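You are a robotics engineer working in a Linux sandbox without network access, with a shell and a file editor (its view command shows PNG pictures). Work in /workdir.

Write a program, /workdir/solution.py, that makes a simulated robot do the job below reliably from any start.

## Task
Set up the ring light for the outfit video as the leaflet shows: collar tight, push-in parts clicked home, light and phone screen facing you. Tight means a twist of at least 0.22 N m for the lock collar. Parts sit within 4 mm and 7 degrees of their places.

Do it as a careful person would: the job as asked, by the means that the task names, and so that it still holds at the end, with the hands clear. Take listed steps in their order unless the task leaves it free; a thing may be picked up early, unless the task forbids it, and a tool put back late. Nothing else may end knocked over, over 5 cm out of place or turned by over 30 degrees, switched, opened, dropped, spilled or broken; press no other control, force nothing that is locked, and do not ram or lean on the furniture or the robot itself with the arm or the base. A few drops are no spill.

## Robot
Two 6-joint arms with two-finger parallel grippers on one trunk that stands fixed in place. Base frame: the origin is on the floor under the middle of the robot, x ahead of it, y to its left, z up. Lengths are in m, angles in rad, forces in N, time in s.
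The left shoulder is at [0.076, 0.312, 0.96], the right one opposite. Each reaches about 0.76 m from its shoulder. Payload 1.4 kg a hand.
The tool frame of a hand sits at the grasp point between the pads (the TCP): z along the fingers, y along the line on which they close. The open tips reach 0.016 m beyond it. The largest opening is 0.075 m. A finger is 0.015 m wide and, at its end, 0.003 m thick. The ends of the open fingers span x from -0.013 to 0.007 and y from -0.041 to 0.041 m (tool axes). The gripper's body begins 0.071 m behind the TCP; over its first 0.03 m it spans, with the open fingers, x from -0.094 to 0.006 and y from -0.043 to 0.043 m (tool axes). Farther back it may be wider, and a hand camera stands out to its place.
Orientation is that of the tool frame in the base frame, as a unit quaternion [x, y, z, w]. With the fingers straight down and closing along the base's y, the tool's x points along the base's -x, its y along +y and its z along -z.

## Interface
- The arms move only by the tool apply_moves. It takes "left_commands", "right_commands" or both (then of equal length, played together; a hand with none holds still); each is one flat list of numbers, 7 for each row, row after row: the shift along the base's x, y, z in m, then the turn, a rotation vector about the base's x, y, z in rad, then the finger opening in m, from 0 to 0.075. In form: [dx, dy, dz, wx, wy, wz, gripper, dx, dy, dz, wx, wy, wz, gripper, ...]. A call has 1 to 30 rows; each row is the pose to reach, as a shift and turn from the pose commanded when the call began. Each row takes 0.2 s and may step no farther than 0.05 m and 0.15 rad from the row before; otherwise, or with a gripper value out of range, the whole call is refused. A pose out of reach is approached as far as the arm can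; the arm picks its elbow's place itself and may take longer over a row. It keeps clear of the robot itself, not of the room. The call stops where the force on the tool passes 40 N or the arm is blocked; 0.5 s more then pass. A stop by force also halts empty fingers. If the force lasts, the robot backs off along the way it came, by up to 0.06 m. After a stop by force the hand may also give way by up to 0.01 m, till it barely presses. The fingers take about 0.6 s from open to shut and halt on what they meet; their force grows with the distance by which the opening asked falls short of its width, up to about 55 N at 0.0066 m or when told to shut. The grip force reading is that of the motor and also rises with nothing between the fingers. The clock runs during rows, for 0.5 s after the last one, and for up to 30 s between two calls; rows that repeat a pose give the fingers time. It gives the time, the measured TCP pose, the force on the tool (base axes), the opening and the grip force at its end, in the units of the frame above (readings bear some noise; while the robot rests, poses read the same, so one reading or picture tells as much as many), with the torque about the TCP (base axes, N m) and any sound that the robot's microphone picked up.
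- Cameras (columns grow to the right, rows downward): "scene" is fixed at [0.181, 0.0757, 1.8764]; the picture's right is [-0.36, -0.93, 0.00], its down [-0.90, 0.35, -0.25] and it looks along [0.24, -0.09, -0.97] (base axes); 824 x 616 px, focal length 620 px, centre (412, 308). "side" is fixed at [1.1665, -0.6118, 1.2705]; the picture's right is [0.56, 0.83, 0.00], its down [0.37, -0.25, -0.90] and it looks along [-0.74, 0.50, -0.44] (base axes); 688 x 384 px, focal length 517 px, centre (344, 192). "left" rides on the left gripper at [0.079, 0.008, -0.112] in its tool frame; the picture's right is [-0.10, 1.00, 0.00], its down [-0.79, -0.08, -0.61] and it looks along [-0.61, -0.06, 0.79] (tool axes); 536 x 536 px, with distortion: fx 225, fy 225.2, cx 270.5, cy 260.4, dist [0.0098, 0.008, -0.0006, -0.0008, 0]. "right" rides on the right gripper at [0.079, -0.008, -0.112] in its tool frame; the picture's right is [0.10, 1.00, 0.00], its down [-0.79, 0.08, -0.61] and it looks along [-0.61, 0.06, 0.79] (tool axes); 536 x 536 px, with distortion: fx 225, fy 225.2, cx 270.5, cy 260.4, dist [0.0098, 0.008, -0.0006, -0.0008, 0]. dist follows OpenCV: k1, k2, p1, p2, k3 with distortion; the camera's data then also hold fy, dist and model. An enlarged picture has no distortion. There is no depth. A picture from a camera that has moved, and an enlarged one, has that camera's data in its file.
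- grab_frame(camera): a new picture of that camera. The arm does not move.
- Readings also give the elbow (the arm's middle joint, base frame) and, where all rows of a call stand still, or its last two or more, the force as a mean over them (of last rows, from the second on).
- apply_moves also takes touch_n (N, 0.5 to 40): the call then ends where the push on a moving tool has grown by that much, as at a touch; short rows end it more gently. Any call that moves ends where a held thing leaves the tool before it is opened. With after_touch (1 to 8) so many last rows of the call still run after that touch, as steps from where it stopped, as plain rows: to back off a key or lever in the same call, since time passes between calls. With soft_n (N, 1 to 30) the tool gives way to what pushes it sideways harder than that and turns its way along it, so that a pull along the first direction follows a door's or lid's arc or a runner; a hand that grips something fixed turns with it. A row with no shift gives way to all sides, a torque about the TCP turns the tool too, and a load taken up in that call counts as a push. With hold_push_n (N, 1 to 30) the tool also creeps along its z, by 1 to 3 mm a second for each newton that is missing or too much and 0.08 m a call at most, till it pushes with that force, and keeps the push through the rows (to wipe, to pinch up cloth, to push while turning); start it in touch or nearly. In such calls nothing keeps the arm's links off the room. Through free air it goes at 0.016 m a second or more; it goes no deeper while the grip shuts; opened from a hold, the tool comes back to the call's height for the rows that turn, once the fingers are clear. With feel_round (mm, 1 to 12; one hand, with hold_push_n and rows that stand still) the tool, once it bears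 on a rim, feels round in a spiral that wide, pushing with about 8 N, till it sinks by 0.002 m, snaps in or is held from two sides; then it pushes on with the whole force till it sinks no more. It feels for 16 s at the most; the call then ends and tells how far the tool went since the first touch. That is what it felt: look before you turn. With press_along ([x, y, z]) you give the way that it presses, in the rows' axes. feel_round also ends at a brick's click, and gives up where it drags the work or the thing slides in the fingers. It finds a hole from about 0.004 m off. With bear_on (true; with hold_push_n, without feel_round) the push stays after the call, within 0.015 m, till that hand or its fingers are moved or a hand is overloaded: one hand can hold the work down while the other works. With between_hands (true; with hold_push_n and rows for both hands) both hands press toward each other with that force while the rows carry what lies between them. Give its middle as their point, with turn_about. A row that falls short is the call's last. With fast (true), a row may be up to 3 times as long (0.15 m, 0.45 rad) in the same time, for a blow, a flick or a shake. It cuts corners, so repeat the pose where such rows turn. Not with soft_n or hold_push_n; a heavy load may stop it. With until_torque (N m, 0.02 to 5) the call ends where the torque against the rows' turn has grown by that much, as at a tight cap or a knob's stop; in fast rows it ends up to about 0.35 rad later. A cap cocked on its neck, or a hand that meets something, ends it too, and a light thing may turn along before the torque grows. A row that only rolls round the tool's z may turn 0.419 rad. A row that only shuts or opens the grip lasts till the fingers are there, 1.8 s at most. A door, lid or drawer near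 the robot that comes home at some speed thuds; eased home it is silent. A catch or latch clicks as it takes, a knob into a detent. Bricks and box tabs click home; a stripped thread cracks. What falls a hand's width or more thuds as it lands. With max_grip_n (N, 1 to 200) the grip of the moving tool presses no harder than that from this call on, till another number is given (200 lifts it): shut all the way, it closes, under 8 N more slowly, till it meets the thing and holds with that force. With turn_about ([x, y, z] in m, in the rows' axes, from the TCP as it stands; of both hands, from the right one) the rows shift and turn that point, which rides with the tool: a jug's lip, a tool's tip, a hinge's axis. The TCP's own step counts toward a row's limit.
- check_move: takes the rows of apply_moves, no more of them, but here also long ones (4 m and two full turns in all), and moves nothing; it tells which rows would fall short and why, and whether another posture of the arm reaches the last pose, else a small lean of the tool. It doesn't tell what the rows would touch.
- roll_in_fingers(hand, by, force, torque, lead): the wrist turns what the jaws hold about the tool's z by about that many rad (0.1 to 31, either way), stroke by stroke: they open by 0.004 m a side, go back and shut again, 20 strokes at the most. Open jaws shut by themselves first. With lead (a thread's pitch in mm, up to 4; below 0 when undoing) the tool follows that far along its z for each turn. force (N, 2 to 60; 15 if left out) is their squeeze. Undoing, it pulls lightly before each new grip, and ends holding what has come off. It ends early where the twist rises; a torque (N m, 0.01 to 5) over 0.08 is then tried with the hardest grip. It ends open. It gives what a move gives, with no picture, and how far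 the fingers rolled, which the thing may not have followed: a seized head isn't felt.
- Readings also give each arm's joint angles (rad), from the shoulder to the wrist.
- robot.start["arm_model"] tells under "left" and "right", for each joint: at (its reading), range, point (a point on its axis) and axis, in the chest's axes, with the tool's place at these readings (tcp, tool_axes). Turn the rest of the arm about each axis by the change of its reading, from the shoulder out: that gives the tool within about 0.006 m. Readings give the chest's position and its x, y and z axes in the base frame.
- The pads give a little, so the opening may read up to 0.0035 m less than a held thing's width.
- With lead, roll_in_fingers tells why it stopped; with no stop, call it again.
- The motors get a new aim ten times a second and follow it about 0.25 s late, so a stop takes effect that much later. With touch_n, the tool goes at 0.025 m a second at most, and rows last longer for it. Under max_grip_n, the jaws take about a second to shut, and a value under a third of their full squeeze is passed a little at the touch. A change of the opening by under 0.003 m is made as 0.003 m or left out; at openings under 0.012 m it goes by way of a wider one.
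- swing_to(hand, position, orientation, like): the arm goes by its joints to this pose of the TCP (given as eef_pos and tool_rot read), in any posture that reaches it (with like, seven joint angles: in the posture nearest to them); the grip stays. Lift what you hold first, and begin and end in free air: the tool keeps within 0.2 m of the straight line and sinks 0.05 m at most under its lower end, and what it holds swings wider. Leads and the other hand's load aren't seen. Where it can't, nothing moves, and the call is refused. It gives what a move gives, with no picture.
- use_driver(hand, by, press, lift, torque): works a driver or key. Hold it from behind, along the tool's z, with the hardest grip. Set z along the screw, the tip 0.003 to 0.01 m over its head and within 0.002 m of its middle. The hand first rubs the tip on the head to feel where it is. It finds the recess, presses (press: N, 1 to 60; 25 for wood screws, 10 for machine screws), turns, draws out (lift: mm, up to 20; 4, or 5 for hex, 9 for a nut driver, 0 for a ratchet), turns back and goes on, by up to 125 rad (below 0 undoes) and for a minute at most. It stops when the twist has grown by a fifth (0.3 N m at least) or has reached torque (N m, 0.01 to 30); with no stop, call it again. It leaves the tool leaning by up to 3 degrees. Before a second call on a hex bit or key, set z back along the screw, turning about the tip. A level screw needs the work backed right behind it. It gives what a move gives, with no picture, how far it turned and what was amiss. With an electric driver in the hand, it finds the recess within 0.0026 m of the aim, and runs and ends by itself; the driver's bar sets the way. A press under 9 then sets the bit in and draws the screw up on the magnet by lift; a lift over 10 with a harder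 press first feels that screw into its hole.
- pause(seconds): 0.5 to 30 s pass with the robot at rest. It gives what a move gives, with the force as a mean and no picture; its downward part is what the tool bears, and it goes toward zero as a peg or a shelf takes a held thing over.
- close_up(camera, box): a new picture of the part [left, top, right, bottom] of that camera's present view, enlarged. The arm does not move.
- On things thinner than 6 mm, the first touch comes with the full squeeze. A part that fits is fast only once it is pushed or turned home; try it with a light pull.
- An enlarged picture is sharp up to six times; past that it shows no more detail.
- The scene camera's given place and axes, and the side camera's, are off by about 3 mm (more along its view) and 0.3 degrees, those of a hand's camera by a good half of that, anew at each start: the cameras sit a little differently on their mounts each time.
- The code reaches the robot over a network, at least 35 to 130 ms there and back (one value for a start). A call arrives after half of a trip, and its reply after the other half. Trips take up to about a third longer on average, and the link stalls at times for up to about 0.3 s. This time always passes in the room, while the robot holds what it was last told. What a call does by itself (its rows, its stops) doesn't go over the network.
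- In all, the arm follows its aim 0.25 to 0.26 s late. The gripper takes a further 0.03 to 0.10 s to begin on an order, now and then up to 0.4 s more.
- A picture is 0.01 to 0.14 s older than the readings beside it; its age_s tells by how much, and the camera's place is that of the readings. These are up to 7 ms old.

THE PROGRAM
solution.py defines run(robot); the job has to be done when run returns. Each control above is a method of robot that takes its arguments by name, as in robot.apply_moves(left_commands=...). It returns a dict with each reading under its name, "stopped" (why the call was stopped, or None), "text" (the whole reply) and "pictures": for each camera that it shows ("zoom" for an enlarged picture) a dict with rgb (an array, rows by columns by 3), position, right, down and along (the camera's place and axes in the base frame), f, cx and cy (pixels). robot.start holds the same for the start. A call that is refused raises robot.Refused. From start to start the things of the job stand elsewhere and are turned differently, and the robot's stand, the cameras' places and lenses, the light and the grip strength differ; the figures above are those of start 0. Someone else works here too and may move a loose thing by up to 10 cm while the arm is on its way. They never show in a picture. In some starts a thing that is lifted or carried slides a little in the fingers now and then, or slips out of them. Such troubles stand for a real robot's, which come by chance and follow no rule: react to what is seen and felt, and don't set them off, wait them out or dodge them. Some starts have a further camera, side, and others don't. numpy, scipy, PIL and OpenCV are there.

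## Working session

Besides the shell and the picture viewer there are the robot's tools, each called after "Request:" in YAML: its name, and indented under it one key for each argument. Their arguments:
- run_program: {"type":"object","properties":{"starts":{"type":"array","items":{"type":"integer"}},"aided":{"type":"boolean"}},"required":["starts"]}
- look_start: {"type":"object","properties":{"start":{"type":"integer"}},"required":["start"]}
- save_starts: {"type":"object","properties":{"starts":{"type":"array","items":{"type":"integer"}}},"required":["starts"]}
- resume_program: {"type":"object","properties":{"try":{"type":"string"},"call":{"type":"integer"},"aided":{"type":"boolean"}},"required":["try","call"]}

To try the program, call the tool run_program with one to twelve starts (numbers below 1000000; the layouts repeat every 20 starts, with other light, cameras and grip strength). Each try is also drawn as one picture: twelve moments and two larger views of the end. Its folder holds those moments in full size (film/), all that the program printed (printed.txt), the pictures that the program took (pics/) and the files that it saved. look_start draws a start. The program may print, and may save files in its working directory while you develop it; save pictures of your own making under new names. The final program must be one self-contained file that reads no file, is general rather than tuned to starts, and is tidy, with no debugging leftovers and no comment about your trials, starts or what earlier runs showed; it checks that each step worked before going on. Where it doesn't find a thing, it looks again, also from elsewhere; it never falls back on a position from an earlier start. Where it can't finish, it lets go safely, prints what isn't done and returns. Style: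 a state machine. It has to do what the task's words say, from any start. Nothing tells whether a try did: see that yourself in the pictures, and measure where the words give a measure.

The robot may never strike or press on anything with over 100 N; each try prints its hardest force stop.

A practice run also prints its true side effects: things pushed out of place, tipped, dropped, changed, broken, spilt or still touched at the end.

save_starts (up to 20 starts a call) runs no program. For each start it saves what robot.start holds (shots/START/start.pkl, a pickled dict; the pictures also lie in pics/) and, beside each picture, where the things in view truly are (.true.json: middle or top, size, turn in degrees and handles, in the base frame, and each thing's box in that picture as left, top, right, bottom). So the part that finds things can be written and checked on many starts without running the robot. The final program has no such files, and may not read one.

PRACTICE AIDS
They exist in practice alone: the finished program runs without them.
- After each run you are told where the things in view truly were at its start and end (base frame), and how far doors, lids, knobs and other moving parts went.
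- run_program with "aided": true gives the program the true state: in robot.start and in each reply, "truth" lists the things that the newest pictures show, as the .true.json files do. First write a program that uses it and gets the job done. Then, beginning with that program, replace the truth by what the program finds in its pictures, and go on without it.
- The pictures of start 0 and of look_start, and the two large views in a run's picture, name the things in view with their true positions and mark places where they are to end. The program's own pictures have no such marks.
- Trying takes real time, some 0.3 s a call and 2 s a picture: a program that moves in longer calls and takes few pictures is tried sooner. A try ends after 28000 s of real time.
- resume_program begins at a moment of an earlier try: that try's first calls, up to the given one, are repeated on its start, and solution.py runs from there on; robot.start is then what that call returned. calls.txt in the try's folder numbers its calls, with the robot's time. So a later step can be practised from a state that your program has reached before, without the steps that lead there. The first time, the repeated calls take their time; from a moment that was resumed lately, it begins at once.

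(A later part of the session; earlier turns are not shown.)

```bash
cd /workdir/src; cat h_work.py
```

```text
# ---------------------------------------------------------------------------------------------------------------------
# Handling one part

PUSHES = (14., 20., 26., 32.)
FIRST_PUSH = 7.
LONGEST_LEAD = .105
BACK_LEAN = .06


@dataclass
class Seat:
    """Where a part goes on its host and how far it goes in. Without a click, it is home within the slack of that."""
    host: Thing
    place: tuple
    depth: float
    clicks: bool = True
    slack: float = .0025
    backrest: bool = False

    def pose(self):
        return self.host.pose() @ shift(np.array(self.place) * MM)

    def offsets(self, part):
        """How far the part lies beside and above its place, and by what angle it is off."""
        T = inv(self.pose()) @ part.pose()
        angle = np.arccos(min(T[2, 2], 1)) if part.kind.round else min(norm(untwist(T @ spin)[3:]) for spin in part.kind.symmetries)
        return norm(T[:2, 3]), T[2, 3], angle

    def holds(self, part):
        aside, height, tilt = self.offsets(part)
        return aside < .004 and height < self.depth - .0005 and tilt < .2

    def lean(self, part):
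        """How far the part leans toward the back."""
        return self.pose()[:3, 1] @ part.pose()[:3, 2]


class Hands:
    def __init__(self, world):
        self.world = world

    def calibrate(self, thing):
        """Learn both arms' errors by looking at a thing from several sides."""
        world = self.world
        for arm in world.arms:
            postures = []

            def unlike_before(ways, q):
                return sum(3 * np.exp(-((q - earlier)[:, 3:] ** 2).sum(1)) for earlier in postures) + .5 * ways[:, 2]

            for distance in (.32, .26, .22):
                q = world.vantage(arm, thing.middle(), distance, unlike_before)
                if q is not None:
                    world.travel(arm, q)
                    world.look(arm.camera, thing)
                    postures.append(q)
            world.park(arm)

    def grip(self, thing, leg):
        """Go to the thing by sight and grip it."""
        world, arm = self.world, leg.arm
        planned = thing.pose()

        def grip():
            thing.spin_toward(planned[:3, 0])
            return thing.pose() @ leg.grip

        world.park(world.other(arm))
        world.travel(arm, arm.solve(backed(grip(), STAND_OFF)), jaw_room(leg.width))
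        for distance, drift in ((STAND_OFF, 3), (.022, .7)):
            if distance < STAND_OFF:
                arm.line(backed(grip(), distance), .016)
            thing.loosen([drift, drift, .5], np.array([1, 1, 2]) * min(1, .03 / thing.shape.radius))
            if not world.look(arm.camera, thing):
                raise Setback(f'the {thing.name} is not where it was')
        arm.line(grip(), .008)
        arm.settle(grip())
        arm.work_fingers(0., max_grip_n=thing.kind.squeeze)
        if not -thing.kind.squash - .006 - .04 * abs(leg.skew) < arm.width - leg.width < .005:
            arm.work_fingers(jaw_room(max(leg.width, arm.width)))
            raise Setback(f'the fingers missed the {thing.name}')
        thing.hang_on(arm)
        if leg.skew:
            swing = np.r_[ORIGIN, UP * leg.skew / 2]
            thing.put(twist(swing, arm.pose()[:3, 3]) @ thing.pose(), 2, 1, arm)
            thing.allow(swing, arm.pose()[:3, 3])
        arm.held, arm.weight, arm.held_width = thing, thing.kind.mass * GRAVITY, arm.width
        thing.loosen([1.5, 2, 1], [2, 3, 3], arm.pose(), arm.pose()[:3, 3])
        if thing.kind.thin and leg.width < .01:
            thing.tie(arm, arm.pose() @ inv(leg.grip), [np.inf, .5, np.inf], [.4, np.inf, .4], arm.pose(), arm.pose()[:3, 3])

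    def take(self, thing, leg):
        self.grip(thing, leg)
        leg.arm.line(raised(leg.arm.pose(), LIFT), .01)
        self.check_hold(leg.arm)

    def check_hold(self, arm, *others, focus=None):
        """See how the held thing lies in the fingers now."""
        thing = arm.held
        thing.loosen([1, .2, 1], [.3, 2, .3], arm.pose(), arm.pose()[:3, 3])
        seen = self.world.look(arm.camera, *others, thing, focus=focus)
        if thing not in seen and not self.find_in_hand(arm):
            raise Setback(f'the {thing.name} is not in the fingers')
        if any(other not in seen for other in others) and not self.world.look(arm.camera, *others, others[0].parent or others[0]):
            raise Setback(f'the {others[0].name} is not where it was')

    def find_in_hand(self, arm):
        """Look for the held thing as if it had slid or swung a good way in the fingers, with the other hand too if need be."""
        world, thing = self.world, arm.held
        if arm.width < arm.held_width / 2:
            return False
        thing.loosen([5, 1, 5], [3, 12, 3], arm.pose(), arm.pose()[:3, 3])
        if world.look(arm.camera, thing):
            return True
        watcher = self.watcher(arm, thing.middle())
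        seen = bool(watcher and world.look(watcher.camera, thing))
        world.park(world.other(arm))
        return seen

    def second_look(self, thing, host):
        """Look at a part on its host from somewhere else. Returns whether it was seen."""
        thing.jolt(1.5)
        arm = self.world.visit(thing.middle(), .16 + thing.shape.radius / 2, lambda ways, _: 3 * (ways[:, 2] + .6) ** 2)
        return bool(arm) and thing in self.world.look(arm.camera, host, thing)

    def get_clear(self, arm):
        """After a setback: note what the hand has lost, and lift it or draw it back from the work."""
        world, thing = self.world, arm.held
        if thing and (thing.kind is BASE or arm.width < arm.held_width / 2):
            thing.hang_on(None)
            arm.held, thing.known = None, thing.kind is BASE
        if not arm.held and arm.opening < arm.width + .008:
            arm.work_fingers(jaw_room(max(arm.width, .02)))
        if world.arm_gap(arm, arm.q, world.obstacles(arm), enough=.03) < .02:
            with contextlib.suppress(Setback):
                arm.line(raised(arm.pose(), .05) if arm.held else backed(arm.pose(), STAND_OFF), .01)
        if arm.held:
            self.find_in_hand(arm)

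    def tool_for(self, arm, T):
        """The tool pose that brings the held thing to T."""
        return T @ inv(arm.held.local)

    def let_go(self, arm, seat=None):
        """Open the fingers and draw the hand back. What is loose before a backrest is nudged onto that, or it might topple."""
        thing, width = arm.held, arm.width
        thing.hang_on(seat and seat.host)
        arm.held = None
        arm.slacken()
        if seat and seat.backrest and width < .02:
            T = seat.pose()
            way = (BACK_LEAN - seat.lean(thing)) * (arm.pose()[2, 3] - T[2, 3])
            arm.work_fingers(width + .006)
            with contextlib.suppress(Setback):
                arm.line(shift(T[:3, 1] * (way + .003)) @ arm.pose(), .003, free=False)
            arm.slacken()
            thing.put(T, 1.5, 1.5, seat.host)
        arm.work_fingers(jaw_room(width + thing.kind.squash))
        thing.loosen(1, 2 * min(1., .03 / thing.shape.radius))
        arm.line(backed(arm.pose(), STAND_OFF), .01)

    def set_down(self, arm, T):
        """Put the held thing down at T."""
        world, thing = self.world, arm.held
        world.travel(arm, arm.solve(self.tool_for(arm, raised(T, LIFT))), pace=.024)
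        thing.loosen([1, .2, 1], [.3, 2, .3], arm.pose(), arm.pose()[:3, 3])
        if not world.look(arm.camera, thing):
            self.find_in_hand(arm)
        arm.line(self.tool_for(arm, raised(T, .008)), .008)
        arm.line(self.tool_for(arm, raised(T, -.004)), .003, free=False)
        self.let_go(arm)
        thing.loosen(2, 3)
        if not world.look(arm.camera, thing):
            raise Setback(f'the {thing.name} did not stay where it was put')

    def put_away(self, thing):
        """Put a held thing down wherever its present grip allows."""
        places, costs = free_places(self.world, thing, thing.kind.rests, np.arange(12) * PI / 6, 2)
        leg = Planner(self.world, thing, places, LIFT, costs).leg()
        self.set_down(leg.arm, places[leg.goal])

    def relay(self, thing, leg, T):
        """Move a thing to T; from a skewed grip, in which it may have swung round, to wherever it can then be put."""
        self.take(thing, leg)
        if leg.skew:
            self.put_away(thing)
        else:
            self.set_down(leg.arm, T)

    def line_up(self, arm, seat, spin, careful):
        """Bring the held part just over its seat by sight, with the other hand's camera too if one view leaves doubt."""
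        world, thing = self.world, arm.held

        def tool(height):
            ahead = seat.backrest * np.interp(height, (.004, .03), (0, .025))
            return self.tool_for(arm, seat.pose() @ shift([0, -ahead, seat.depth + height]) @ spin)

        def focus():
            return np.r_[world.corners(thing), apply(seat.pose() @ spin, thing.shape.hulls.corners)]

        def settle(height, across):
            arm.settle(tool(height), across, .002, .015, thing.local[:3, 3])

        world.travel(arm, arm.solve(tool(.03)), pace=.024)
        seat.host.loosen([.5, .5, .1], [.1, .1, .2])
        self.check_hold(arm, seat.host)
        if world.gap([(hand_hulls(arm.width), tool(-seat.depth))], world.obstacles(arm, [thing])) < GRAZE - .002:
            raise Setback(f'the hand has no room to seat the {thing.name}')
        arm.line(tool(.01), .006)
        settle(.01, .0015)
        self.check_hold(arm, seat.host, focus=focus())
        doubt = world.doubt(thing, seat.host, thing.pose()[:3, 3])
        log('DOUBT', doubt * 1e3)
        watcher = self.watcher(arm, raised(seat.pose(), seat.depth)[:3, 3]) if careful or thing.kind.thin or doubt > .0011 else None
        if watcher:
            world.look(watcher.camera, seat.host, thing, focus=focus())
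        arm.line(tool(.004), .005)
        world.look(arm.camera, seat.host, thing, focus=focus())
        if watcher:
            world.look(watcher.camera, seat.host, thing, focus=focus())
            world.park(watcher)
        settle(.004, .0006)

    def watcher(self, arm, point):
        """Bring the other hand's camera to where it sees the point from the side. Returns that arm, if it got there."""
        world, other = self.world, self.world.other(arm)
        own = unit(point - arm.camera.pose()[:3, 3])
        q = world.vantage(other, point, .17, lambda ways, _: 5 * (ways @ own) ** 2 + 2 * ways[:, 2] ** 2)
        if q is None:
            return None
        world.travel(other, q)
        return other

    def height_over(self, thing, seat):
        return (inv(seat.pose()) @ thing.pose())[2, 3]

    def push(self, arm, point, way, forces, may_creep=False):
        """Press straight down through a point, harder and harder until a click is heard, then ease off.

        The force comes from a command that leads the hand. Where it may lead no farther, the robot can creep on by itself.
        """
        world, start = self.world, arm.pose()
        q, force = arm.solve(raised(start, -way)), 0.
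        per_newton = arm.give(q, wrench(-UP, point)) - arm.give(q, NO_WRENCH)
        lead = difference(arm.tool(q + per_newton), arm.tool(q))
        most = LONGEST_LEAD / max(norm(lead[:3]), .3 * norm(lead[3:]))
        arm.slacken()
        for wanted in forces:
            led, creeps = min(wanted, most), may_creep and wanted > most
            steps = [*np.linspace(force, led, 2 + int((led - force) / 3))[1:]] + [led] * (8 if creeps else 1)
            options = {'hold_push_n': min(wanted, 30.), 'press_along': [0, 0, -1]} if creeps else {}
            arm.drag = np.sign(per_newton)
            stopped = arm.follow([q] * len(steps), pushes=[wrench(-UP * f, point) for f in steps], free=False, **options)
            force, most = (0., .6 * led) if stopped else (led, most)
            moved = arm.pose()[:3, 3] - start[:3, 3]
            if world.clicked or norm(moved[:2]) > .012 or -moved[2] > way + .016 or wanted >= most and not may_creep:
                break
        arm.slacken(arm.solve(raised(start, max(moved[2] + .002, -way))))
        return world.clicked

    def insert(self, arm, seat, spin):
        """Lower the held part into its seat and push it home. Returns whether it clicked."""
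        world, thing = self.world, arm.held
        for attempt in range(4):
            self.line_up(arm, seat, spin, attempt > 0)
            world.clicked = False
            arm.line(raised(arm.pose(), -self.height_over(thing, seat)), .003, free=False)
            if world.clicked or self.push(arm, thing.pose()[:3, 3], self.height_over(thing, seat), [FIRST_PUSH]):
                return True
            self.check_hold(arm, seat.host)
            x, y, height = (inv(seat.pose()) @ thing.pose())[:3, 3]
            log('HEIGHT', difference(thing.pose(), seat.pose() @ spin) * 1e3)
            if np.hypot(x, y) < (.005 if height < seat.depth - .004 else .0016):
                if seat.clicks and self.push(arm, thing.pose()[:3, 3], height, PUSHES):
                    return True
                if height > seat.slack - .0005:
                    if not seat.clicks and self.push(arm, thing.pose()[:3, 3], height, PUSHES[:1]):
                        return True
                    self.check_hold(arm, seat.host)
                    height = self.height_over(thing, seat)
                    log('HEIGHT', difference(thing.pose(), seat.pose() @ spin) * 1e3)
                if height < (seat.depth - .0015 if seat.clicks else seat.slack):
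                    return False
            arm.line(raised(arm.pose(), seat.depth - height + .012), .006)
        raise Setback(f'the {thing.name} does not go in')

    def press(self, thing, seat):
        """Take a part that sits in its seat anew, as nearly from above as can be, and push it home. Returns whether it clicked."""
        leg = Planner(self.world, thing, [thing.pose()], seating=True, tilt_cost=12.).leg()
        self.grip(thing, leg)
        way = max(self.height_over(thing, seat), 0)
        clicked = self.push(leg.arm, thing.pose()[:3, 3], way, (FIRST_PUSH, *PUSHES)[:None if seat.clicks else 2], True)
        self.let_go(leg.arm, seat)
        return clicked, leg
```

```bash
cd /workdir/src; cat d_arm.py
```

```text
# ---------------------------------------------------------------------------------------------------------------------
# One arm: its readings, its true pose, and rows that allow for its soft, sticky joints

GRAVITY = 9.81
LINK_MASSES = ((1, (0, 0, .13), 1.2), (2, (-.05, 0, .12), 1.), (3, (.03, 0, .06), .45), (4, (0, 0, .02), .35),
               (5, (0, 0, .03), .6))
WOBBLE = np.array([2.5, 3., 3., 3., 3., 3.]) * MM
USUAL_ERRORS = np.r_[np.zeros(12), -2, 0, 0, 0, -1, -.7, 1.5, .7, 5] * MM
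ERROR_SPREAD = np.r_[WOBBLE, [.008] * 3, [.05] * 3, [.001] * 6, .0015, .0015, .005]
BACKLASH = .004
NO_WRENCH = np.zeros(6)
JOINT_CHOICES = np.array(list(itertools.product((0, 1), repeat=6)))


def camera_pose(picture):
    left, _, right = np.linalg.svd(np.c_[picture['right'], picture['down'], picture['along']])
    T = shift(np.array(picture['position'], float))
    T[:3, :3] = left @ right
    return T


def wrench(force, at, torque=ORIGIN):
    """A force at a point, and a torque, as one wrench about the origin."""
    return np.r_[force, cross(np.asarray(at), np.asarray(force)) + torque]


class Arm:
    def __init__(self, world, side):
        start = world.robot.start
        self.world, self.side, self.sign = world, side, 1 if side == 'left' else -1
        self.shoulder = np.array(start['chest position']) + [.06, .3 * self.sign, 0]
        self.parent = Frame(world.state, None, shift(self.shoulder), [.01] * 3 + [.008] * 3)
        self.errors = USUAL_ERRORS.copy()
        self.play, self.drag, self.band = np.zeros(6), np.zeros(6), DEAD_BAND.copy()
        self.held, self.weight, self.held_width, self.in_step = None, 0., 0., False
        self.q = None
        self.read(start)
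        self.aim, self.opening = self.q.copy(), OPEN
        world.state.join(self, ERROR_SPREAD)
        picture = start['pictures'][side]
        self.mount = inv(self.tool(self.q)) @ camera_pose(picture)
        self.camera = Frame(world.state, self, self.mount, [.0017] * 3 + [.003] * 3)
        self.camera.name, self.camera.picture = side, picture
        self.home = np.array([.75 * self.sign, -.25, 1.5, 1.4, 0, 0])

    def tool(self, q):
        return link_poses(shift(self.shoulder), q)[-1]

    def parked(self):
        return abs(self.q - self.home).max() < .1

    def read(self, reply):
        a = reply[self.side + '_joint angles']
        self.note_angles(np.array([a[0], a[1], a[3], a[4], a[5] - PI / 2, a[6]]) * [-self.sign, 1, 1, 1, -self.sign, -self.sign])
        self.width = reply[self.side + '_width']
        self.force, self.torque = np.array(reply[self.side + '_ft_force']), np.array(reply[self.side + '_ft_torque'])

    def read_camera(self, picture):
        """A picture's pose tells the joint angles at its own time, and more finely."""
        miss = untwist(camera_pose(picture) @ inv(self.tool(self.q) @ self.mount))
        twists = joint_twists(shift(self.shoulder), self.q)
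        self.note_angles(self.q + np.linalg.solve(twists.T @ twists + 1e-4 * np.eye(6), twists.T @ miss))

    def note_angles(self, q):
        if self.q is not None:
            self.play = np.clip(self.play + (q - self.q) / BACKLASH, -1, 1)
        self.q, self.known = q, {}
        self.effects = self.error_effects(q, self.play)

    def error_effects(self, q, play):
        """How wobble, offsets, backlash and sag take the joints from their readings."""
        links = link_poses(np.eye(4), q)
        reaches = [(k, mass, apply(links[k], np.array(centre))) for k, centre, mass in LINK_MASSES]
        loads = [GRAVITY * sum(mass * cross(links[j][:3, 1], at - links[j][:3, 3]) @ -UP for k, mass, at in reaches if k >= j)
                 for j in (1, 2, 3)]
        return np.c_[np.eye(6), np.eye(6), np.diag(play), np.eye(6)[:, 1:4] * loads]

    def angles(self):
        return self.q + self.effects @ self.errors

    def links(self):
        if 'links' not in self.known:
            self.known['links'] = self.true_links(self.q)
        return self.known['links']

    def pose(self):
        return self.links()[-1]

    def twists(self):
        if 'twists' not in self.known:
            self.known['twists'] = joint_twists(self.parent.local, self.angles()) @ self.effects
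        return self.known['twists']

    def correct(self, step):
        self.errors, self.known = self.errors + step, {}

    def solve(self, T):
        """The readings at which the tool truly has these poses."""
        return joint_angles(self.parent.local, T) - self.effects @ self.errors

    def true_links(self, q):
        return link_poses(self.parent.local, q + self.effects @ self.errors)

    def body(self, links, opening):
        """Its convex pieces with their poses."""
        return [(hand_hulls(opening), links[-1])] + [(hulls, links[k]) for k, hulls in LIMBS.items()]

    def give(self, q, push):
        """How far the joints' springs yield under the load and a wrench that the tool exerts."""
        true = q + self.effects @ self.errors
        if self.held:
            centre = apply(self.true_links(q)[-1] @ self.held.local, self.held.kind.shape.middle * [1, 1, .5])
            push = push + wrench(self.weight * UP, centre)
        return push @ joint_twists(self.parent.local, true) * COMPLIANCE

    def send(self, aims, openings, **options):
        """Command joint aims, row after row. Returns why the robot stopped, if it did."""
        todo = list(zip(aims, openings))
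        while todo:
            origin = self.tool(self.aim)
            rows, sent, last = [], [self.aim], np.zeros(6)
            while todo and len(rows) < 30 and norm(last[3:]) < 2.7:
                row = difference(self.tool(todo[0][0]), origin)
                if norm(row[:3] - last[:3]) > .049 or norm(row[3:] - last[3:]) > .147:
                    todo.insert(0, ((todo[0][0] + sent[-1]) / 2, todo[0][1]))
                    continue
                aim, self.opening = todo.pop(0)
                rows.append([*row, min(self.opening, OPEN)])
                sent.append(aim)
                last = row
            stopped = self.world.move(**{self.side + '_commands': np.ravel(rows).tolist()}, **options)
            self.aim = self.q.copy() if stopped else sent[-1]
            if stopped:
                self.slacken()
                return stopped
        return None

    def slacken(self, q=None):
        """Command outright the pose at which the arm rests (or that of q): stops and contacts leave the command unsure."""
        aim = (self.q if q is None else q) + self.give(self.q, NO_WRENCH)
        T, (a, b, c, d, e, f) = self.tool(aim), aim.tolist()
        self.drag, self.in_step = np.zeros(6), False
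        with contextlib.suppress(self.world.robot.Refused):
            self.world.note(self.world.robot.swing_to(
                hand=self.side, position=T[:3, 3].tolist(), orientation=Rotation.from_matrix(T[:3, :3]).as_quat().tolist(),
                like=[-self.sign * a, b, 0., c, d, PI / 2 - self.sign * e, -self.sign * f]))
            self.aim = aim
            return
        log('SWING REFUSED')

    def follow(self, path, opening=None, pushes=None, free=True, **options):
        """Take the joint readings through a path. Where it is not free, the hand touches something at its end."""
        start, dragged = self.q, self.drag
        aims, anchor, play = [], start.copy(), self.play
        for before, q, push in zip([start, *path], path, [NO_WRENCH] * len(path) if pushes is None else pushes):
            moving = abs(q - anchor) > .0008
            self.drag = np.where(moving, np.sign(q - anchor), self.drag)
            anchor = np.where(moving, q, anchor)
            play = np.clip(play + (q - before) / BACKLASH, -1, 1)
            aims.append(q + self.band * self.drag + self.give(q, push))
        stopped = self.send(aims, [self.opening if opening is None else opening] * len(aims), **options)
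        self.play = np.where(abs(path - start).max(0) > 4 * BACKLASH, play, self.play)
        self.note_angles(self.q)
        keep = np.exp(-abs(self.q - start).max() / .2)
        self.errors[:6] *= keep
        self.world.state.renew(slice(self.slot.start, self.slot.start + 6), WOBBLE, keep)
        if free and not stopped:
            if self.in_step and keep > .8 and self.q[2] > .85:
                overshoot = ((self.q - path[-1]) * self.drag * (self.drag * dragged < 0)).clip(-.006, .006)
                self.band = np.clip(self.band - .12 * overshoot, .5 * DEAD_BAND, 1.7 * DEAD_BAND)
            self.aim = self.q + self.band * self.drag + self.give(self.q, NO_WRENCH)
        self.in_step = free and not stopped
        return stopped

    def paced(self, path, pace):
        """Rows along a path of joint angles, easing in and out; pace is the longest step of the tool."""
        tools = self.tool(path)
        steps = np.maximum(norm(np.diff(tools[:, :3, 3], axis=0)), norm(np.diff(tools[:, :3, :3], axis=0)).max(1) / 3)
        marks = np.r_[0, np.cumsum(steps + 1e-9)]
        count = int(np.ceil(marks[-1] / pace)) + 2
        speeds = np.minimum(np.arange(1, count + 1), np.arange(count, 0, -1) - .3).clip(None, 2.)
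        return np.stack([np.interp(np.cumsum(speeds) / speeds.sum() * marks[-1], marks, q) for q in path.T], 1)

    def straight(self, T, start=None, count=9):
        """Joint readings along the straight way of the tool to T."""
        start = self.pose() if start is None else start
        way = difference(T, start)
        path = self.solve(np.array([twist(way * share, start[:3, 3]) @ start for share in np.linspace(0, 1, count)]))
        if (path[:, 2] < .25).any() or (np.minimum(path - LOWEST, HIGHEST - path) < -.03).any():
            raise Setback(f'the {self.side} arm cannot reach there')
        return path.clip(LOWEST, HIGHEST)

    def line(self, T, pace=.012, **options):
        return self.follow(self.paced(self.straight(T), pace), **options)

    def settle(self, T, across=.0012, upward=.0012, angle=.02, point=None, tries=3):
        """Bring the tool close to T, judged at a point that it carries, with only those joints that are worth the jolt."""
        tolerances = np.array([across, across, upward, angle, angle, angle])
        for _ in range(tries):
            at = self.pose()[:3, 3] if point is None else apply(self.pose(), point)
            miss = untwist(T @ inv(self.pose()), at) / tolerances
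            effects = adjoint(shift(-at)) @ joint_twists(self.parent.local, self.angles()) / tolerances[:, None]
            chosen = effects * JOINT_CHOICES[:, None]
            steps = np.linalg.pinv(chosen) @ miss
            left = norm(miss - steps @ effects.T) ** 2 + ((chosen * STICK_SLIP) ** 2).sum((1, 2))
            best = left.argmin()
            log('  settle', miss * tolerances * 1e3, JOINT_CHOICES[best], steps[best] * 1e3)
            if miss @ miss < max(1.3, left[best] + .4):
                break
            self.drag = np.where(abs(steps[best]) > .0008, self.drag, self.drag.clip(-.5, .5))
            self.follow(self.q + np.outer([.5, 1], steps[best]))

    def work_fingers(self, opening, **options):
        """Open or shut with the joints' springs slack."""
        self.drag = np.zeros(6)
        return self.send([self.q + self.give(self.q, NO_WRENCH)] * 3, [self.opening, opening, opening], **options)
```

```bash
cd /workdir/src; cat g_find.py
```

```text
# ---------------------------------------------------------------------------------------------------------------------
# Finding things: colour tells where to look, the fit of the model's edges tells what is there and how it lies

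CELL = .003
CHART = np.stack(np.meshgrid(np.arange(.1, 1., CELL), np.arange(-.9, .8, CELL), TABLE_HEIGHT + .018), -1)[:, :, 0]
USUAL_FELT = np.array([.02, -.05, 0])
SEARCH_SPOTS = ((.3, 0, 0), (.22, .18, 0), (.46, 0, 0), (.25, -.14, 0), (0, -.05, 0), (-.28, -.1, 0), (-.25, .1, 0))
GLARE = 265
SURE_FIND = 1.
FAIR_FIND = .8

# Tones against the felt's (log of red over green, of blue over green, of brightness): mean and spread
PALETTE = {'felt': ((0, 0, 0), (.03, .04, .2)), 'wood': ((.1, -.13, .15), (.04, .06, .3)),
           'white': ((-.06, .08, .45), (.05, .06, .25)), 'black': ((-.07, .12, -.4), (.05, .07, .2)),
           'grey': ((-.09, .14, -.05), (.05, .06, .35)), 'copper': ((.18, -.03, .1), (.07, .07, .5)),
           'yellow': ((.11, -.65, -.1), (.08, .22, .4)), 'blue': ((-.32, .44, 0), (.14, .18, .4)),
           'red': ((.68, .08, -.3), (.22, .1, .4)), 'pink': ((.46, .23, 0), (.15, .1, .4))}


def tones(rgb):
    red, green, blue = np.moveaxis(np.log(rgb), -1, 0)
    return np.stack([red - green, blue - green, (red + green + blue) / 3], -1)


def likeness(tone, colour, slack=ORIGIN):
    mean, spread = PALETTE[colour]
    return np.exp(-.5 * (((tone - mean) / np.add(spread, slack)) ** 2).sum(-1))


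def grown(mask, distance):
    return cv2.distanceTransform((~mask).astype('u1'), cv2.DIST_L2, 5) <= distance / CELL


def contrast(field, inner, outer):
    """At each cell, the field's mean over the inner mask less its mean over the outer one."""
    return cv2.filter2D(field.astype('f4'), -1, (inner / inner.sum() - outer / outer.sum()).astype('f4'), borderType=cv2.BORDER_CONSTANT)


def lying_turns(kind, ups, step):
    """The rotations of a part that lies with one of these directions upward."""
    turns = []
    for up in ups:
        yaws = np.arange(0, 2 * PI / (kind.turns if abs(up[2]) == 1 else 1) - .01, step)
        if kind.turns != 2 or (up[0], up[1]) >= (0, 0):
            turns += list(turn(2, yaws[:1] if kind.round and abs(up[2]) == 1 else yaws) @ upright(up))
    return np.array(turns)


def leaning_ups(kind):
    """Directions that may be upward in a part that leans on something."""
    ups = [(1, 0, z) for z in (-2, -.5, .5, 2)] if kind.round else itertools.product((-1, 0, 1), repeat=3)
    return [unit(np.array(up)) for up in ups if np.count_nonzero(up) > 1]


class Chart:
    """The table top as a camera's whole picture shows it, drawn from above."""

    def __init__(self, world, camera):
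        self.world, self.view = world, world.enlarge(camera, [0, 0, *camera.picture['rgb'].shape[1::-1]])
        pixels = self.view.project(CHART)[0]
        self.inside = ((pixels > 0) & (pixels < self.view.size)).all(-1)
        self.tones = tones(self.view.sample(pixels))

    def board_poses(self):
        """Where a patch of felt of the board's size has wood round it, the likeliest first."""
        warmth = self.tones[..., 0] - self.tones[..., 1]
        warmth = (warmth - np.median(warmth[self.inside & (abs(CHART[..., 0] - .55) < .2)])).clip(-.15, .15) * self.inside
        cells, offers = np.stack(np.meshgrid(*[np.arange(-170, 171) * CELL] * 2, 0), -1)[:, :, 0], []
        for yaw in np.radians(np.arange(-110, -69, 2)):
            beyond = (abs(cells @ turn(2, yaw)[:3, :2]) - BOARD.shape.high[:2]).max(-1)
            score = contrast(warmth, abs(beyond - .018) < .012, abs(beyond + .022) < .012)
            spot = CHART[np.unravel_index(score.argmax(), score.shape)]
            offers.append((score.max(), shift([*spot[:2], TABLE_HEIGHT + BOARD_HEIGHT]) @ turn(2, yaw)))
        return [T for _, T in sorted(offers, key=lambda offer: -offer[0])]

    def share(self, colour):
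        """For each cell, how surely it has this colour and not the floor's."""
        felt = self.inside & (abs(apply(inv(self.world.board.pose()), CHART)[..., :2]) < BOARD.shape.high[:2] - .02).all(-1)
        tone = self.tones - np.median(self.tones[felt if felt.any() else self.inside], 0)
        own = likeness(tone, colour)
        return self.inside * own / (own + likeness(tone, 'felt') + likeness(tone, 'wood') + .05)

    @cached_property
    def table(self):
        """The cells that lie within the outline of the wooden top."""
        local = apply(inv(self.world.board.pose()), CHART)[..., :2]
        wood = (cv2.blur(self.share('wood'), (3, 3)) > .35) & (abs(local - [0, .06]) < [.75, .31]).all(-1)
        cells = np.argwhere(wood | (abs(local) < BOARD.shape.high[:2]).all(-1))[:, ::-1].astype('i4')
        return cv2.fillConvexPoly(np.zeros(wood.shape, 'u1'), cv2.convexHull(cells), 1)

    def spots(self, thing, count=4):
        """Where the thing's colour fills its footprint and no more, away from what is known."""
        shape, share = thing.shape, self.share(thing.shape.lofts[0].colour)
        cells = np.nonzero(share * self.table > .05)
        below = CHART[cells] + .012 * unit(CHART[cells] - self.view.T[:3, 3])
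        for screen, T in self.world.screens(self.view.camera, thing, False):
            share[cells] *= 1 - .75 * screen.hides(T, self.view.T[:3, 3], below)
        half, score = int(shape.radius / CELL) + 8, 0
        for T in lying_turns(thing.kind, thing.kind.rests, np.clip(.012 / shape.radius, PI / 36, PI / 6)):
            if heading(T) >= 0:
                foot = np.zeros((2 * half + 1,) * 2, bool)
                foot[tuple((apply(T, shape.cloud - shape.middle)[:, 1::-1] / CELL + half + .5).astype(int).T)] = True
                foot = ~grown(~grown(foot, .006), .006)
                score = np.maximum(score, contrast(share, foot, grown(foot, .018) & ~grown(foot, .006)))
        score *= self.table
        least = max(.12, .55 * score.max())
        for _ in range(count):
            spot = CHART[np.unravel_index(score.argmax(), score.shape)]
            if score.max() > least:
                log('    spot', thing.name, (spot * 1e3).round(), '%.2f' % score.max())
                yield spot
            score[norm(CHART - spot) < min(shape.radius, .04)] = 0

    def clutter(self):
        """Points on the heap of red cloth that lies beside the board."""
        cloth = cv2.blur(self.share('red') * self.table, (9, 9)) > .3
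        cloth &= grown(~grown(~cloth, .04), .075)
        depth = cv2.distanceTransform(grown(cloth, .012).astype('u1'), cv2.DIST_L2, 5)[::4, ::4] * CELL
        return CHART[::4, ::4][depth > 0] + np.outer(np.minimum(2 * depth[depth > 0], .09), UP)


def agreement(view, shape, T, screens):
    """How well the picture's colours bear out the shape at T."""
    corners = view.project(apply(T, shape.hulls.corners))[0].clip(0, view.size)
    pixels = np.stack(np.meshgrid(*np.linspace(corners.min(0), corners.max(0), 70).T), -1).reshape(-1, 2)
    eye, rays = view.T[:3, 3], view.rays(pixels)
    first, lofts = shape.cast(apply(inv(T), eye), apply(inv(T), eye + rays))
    hit = np.flatnonzero(lofts >= 0)
    for screen, place in screens:
        hit = hit[~screen.hides(place, eye, eye + rays[hit] * first[hit, None])]
    rgb, colours = view.sample(pixels[None])[0, hit], np.array([loft.colour for loft in shape.lofts])[lofts[hit]]
    marks = [np.maximum(likeness(tones(rgb) - USUAL_FELT, colour, [.05, .06, np.inf]), .7 * (rgb.max(1) > GLARE))[colours == colour]
             for colour in set(colours)]
    return sum(np.sqrt(len(mark)) * mark.mean() for mark in marks) / (1 + sum(np.sqrt(len(mark)) for mark in marks))


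def best_guise(view, kind, fits, screens):
    """The fit that explains most edges and colours, among these and the foremost turned end for end, with its mark."""
    shape, fits = kind.shape, list(filter(None, fits))
    if not fits:
        return 0, None
    length = np.median([fit.outline.count * fit.outline.step for fit in fits])

    def evidence(fit):
        return (fit.merit - .35) * fit.outline.count * fit.outline.step / length + .05 * fit.T[2, 2] ** 3

    fits = sorted(fits, key=evidence)[-4:]
    for fit, axis in itertools.product(fits[-1:], range(1 if kind.round else 3)):
        T = fit.T @ twist(np.r_[ORIGIN, PI * np.eye(3)[axis]], shape.middle)
        fits.append(refine(view, shape, T, T, shape.spread(3, T), screens, max(2, 2 * fit.outline.scale)))
    marks = [(.6 * agreement(view, shape, fit.T, screens), fit) for fit in filter(None, fits)]
    log('      guises', *['%.2f/%.2f/%.2f/%.0f' % (mark, fit.merit, evidence(fit), np.degrees(np.arccos(fit.T[2, 2]))) for mark, fit in marks])
    colour, fit = max(marks, key=lambda mark: mark[0] + evidence(mark[1]))
    return colour + fit.merit - .6 * max(0, .8 - fit.outline.count / fit.outline.unscreened), fit


def recognise(world, view, thing, spot, ups):
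    """The best fit of a part that lies about a spot with one of these directions upward, and its mark."""
    shape, starts, eye = thing.shape, [], view.T[:3, 3]
    screens = world.screens(view.camera, thing, False)
    turns = lying_turns(thing.kind, ups, np.clip(.012 / shape.radius, PI / 36, PI / 12))
    for T in resting(world, shape, shift(spot) @ turns @ shift(-shape.middle)):
        rise = apply(T, shape.middle)[2] - spot[2]
        T = shift((spot - eye) * rise / (spot - eye)[2] * [1, 1, 0]) @ T
        outline = Outline(view, shape, T, (), 120)
        if outline.count >= FEW_POINTS:
            move, score = outline.slide(14 * outline.scale)
            a, b = view.rays(view.project(apply(T, shape.middle))[0] + [[0, 0], move])
            starts.append((score, shift((b / b[2] - a / a[2]) * (spot[2] + rise - eye[2])) @ T))
    blur = np.clip(.08 * shape.radius * view.f / norm(spot - eye), 3, 12)
    starts = [T for _, T in sorted(starts, key=lambda start: -start[0])[:10]] + [thing.pose()] * thing.known
    fits = [refine(view, shape, T, T, shape.spread(5, T), screens, blur) for T in starts]
    others = [other.middle() for other in world.things if other.known and other is not thing and other.kind.loose]
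    fits = [fit for fit in filter(None, fits) if all(norm(apply(fit.T, shape.middle) - middle) > .015 for middle in others)]
    return best_guise(view, thing.kind, fits, screens)


def find(world, camera, thing, spots):
    """Look closely at each spot. Returns whether the thing was at one of them."""
    best, views = (FAIR_FIND, None), []
    for spot in spots:
        view = world.picture(camera, spot + box(*[(-1, 1)] * 3) * thing.shape.radius / MM)
        if view:
            views.append((recognise(world, view, thing, spot, thing.kind.rests), view, spot))
            best = max(best, views[-1][0], key=lambda mark: mark[0])
        if best[0] > SURE_FIND:
            break
    for _, view, spot in views[:2 * (best[0] <= SURE_FIND and thing.shape.radius < .1)]:
        best = max(best, recognise(world, view, thing, spot, leaning_ups(thing.kind)), key=lambda mark: mark[0])
    thing.known, thing.examined = bool(best[1]), False
    if thing.known:
        thing.put(best[1].T, 5, 0)
        thing.jolt(5)
        thing.known = bool(world.sight(best[1].outline.view, thing))
        rest = resting(world, thing.shape, thing.pose())
        if abs(rest - thing.pose()).max() < .012:
            thing.tie(world.board, rest, [np.inf, np.inf, 2.5], np.inf)
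    return thing.known


def look_at_board(world, camera):
    halves = [apply(world.board.pose(), box(x, (-170, 170), (0,))) for x in ((-445, 0), (0, 445))]
    return any([world.look(camera, world.board, focus=half) for half in halves])


def find_board(world, chart):
    for T in chart.board_poses()[:3]:
        world.board.put(T, [6, 6, .5], [.05, .05, 1])
        if world.sight(chart.view, world.board) and look_at_board(world, chart.view.camera):
            return True
    world.board.known = False
    return False


def find_leaflet(world, chart):
    """The leaflet stands somewhere behind the board."""
    leaflet, fits = world.leaflet, []
    for x in np.arange(-.2, .21, .1):
        leaflet.put(world.board.pose() @ shift([x, .21, -BOARD_HEIGHT]), [15, 35, .5], [.1, .1, 3])
        fits.append(world.fit(chart.view, leaflet))
    fit = max(filter(None, fits), key=lambda fit: fit.quality, default=None)
    leaflet.known = bool(fit) and fit.quality > GOOD_FIT
    if leaflet.known:
        leaflet.put(resting(world, leaflet.shape, fit.T), 5, 1)
    return leaflet.known


def find_in_holder(world, camera, thing):
    thing.put(world.board.pose() @ shift(np.array(HOLDERS[thing.kind]) * MM), [3, 3, 1], [2, 2, 2])
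    thing.known = bool(world.look(camera, thing))
    return thing.known


def find_room(world):
    """Find the board and what stands round it, with a hand's camera if the scene camera doesn't show it."""
    for arm in (None, *world.arms):
        if arm:
            world.visit(arm.shoulder * [0, .5, 0] + [.5, 0, TABLE_HEIGHT], .4, lambda ways, _: 4 * ways[:, 2])
        chart = Chart(world, arm.camera if arm else world.scene)
        if find_board(world, chart):
            find_leaflet(world, chart)
            world.fixtures.append(chart.clutter())
            return
    raise Setback('no camera finds the board')


def seek(world, camera, things):
    """Look with one camera for those of the things that aren't known. Returns those that stay missing."""
    missing = [thing for thing in things if not thing.known]
    chart = Chart(world, camera) if missing else None
    if missing and not world.leaflet.known:
        find_leaflet(world, chart)
    return [thing for thing in missing if not (thing.kind in HOLDERS and find_in_holder(world, camera, thing)
                                               or find(world, camera, thing, chart.spots(thing)))]


def something_moved(world, things):
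    """Whether any of the things has gone from its place; its colour in one picture tells which to look at closely."""
    view = world.picture(world.scene, np.concatenate([world.corners(thing) for thing in things]))
    for thing in things:
        if view and agreement(view, thing.shape, thing.pose(), world.screens(world.scene, thing)) < .55 and world.misses(thing, 2):
            thing.known = False
    return not all(thing.known for thing in things)


def examine(world, thing):
    """Make sure from near by how a part lies. The remote is viewed from where its button should be, until that is seen."""
    for _ in range(0 if thing.examined else 2):
        T = thing.pose()

        def liking(ways, _):
            if thing.kind is REMOTE:
                return -4 * np.minimum(ways @ T[:3, 1], .7)
            return 3 * (ways[:, 2] + .75) ** 2 + (thing.kind is WINDSHIELD) * -1.5 * np.minimum(ways @ T[:3, 2], .5)

        arm = world.visit(thing.middle(), .16 + thing.shape.radius / 2, liking)
        if not arm:
            return
        if not find(world, arm.camera, thing, [thing.middle()]):
            raise Setback(f'the {thing.name} is not where it was')
        front = -thing.pose()[:3, 1]
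        thing.examined = thing.kind is not REMOTE or unit(arm.camera.pose()[:3, 3] - thing.middle()) @ front > .25
        if thing.examined or front[2] < -.8:
            return
```

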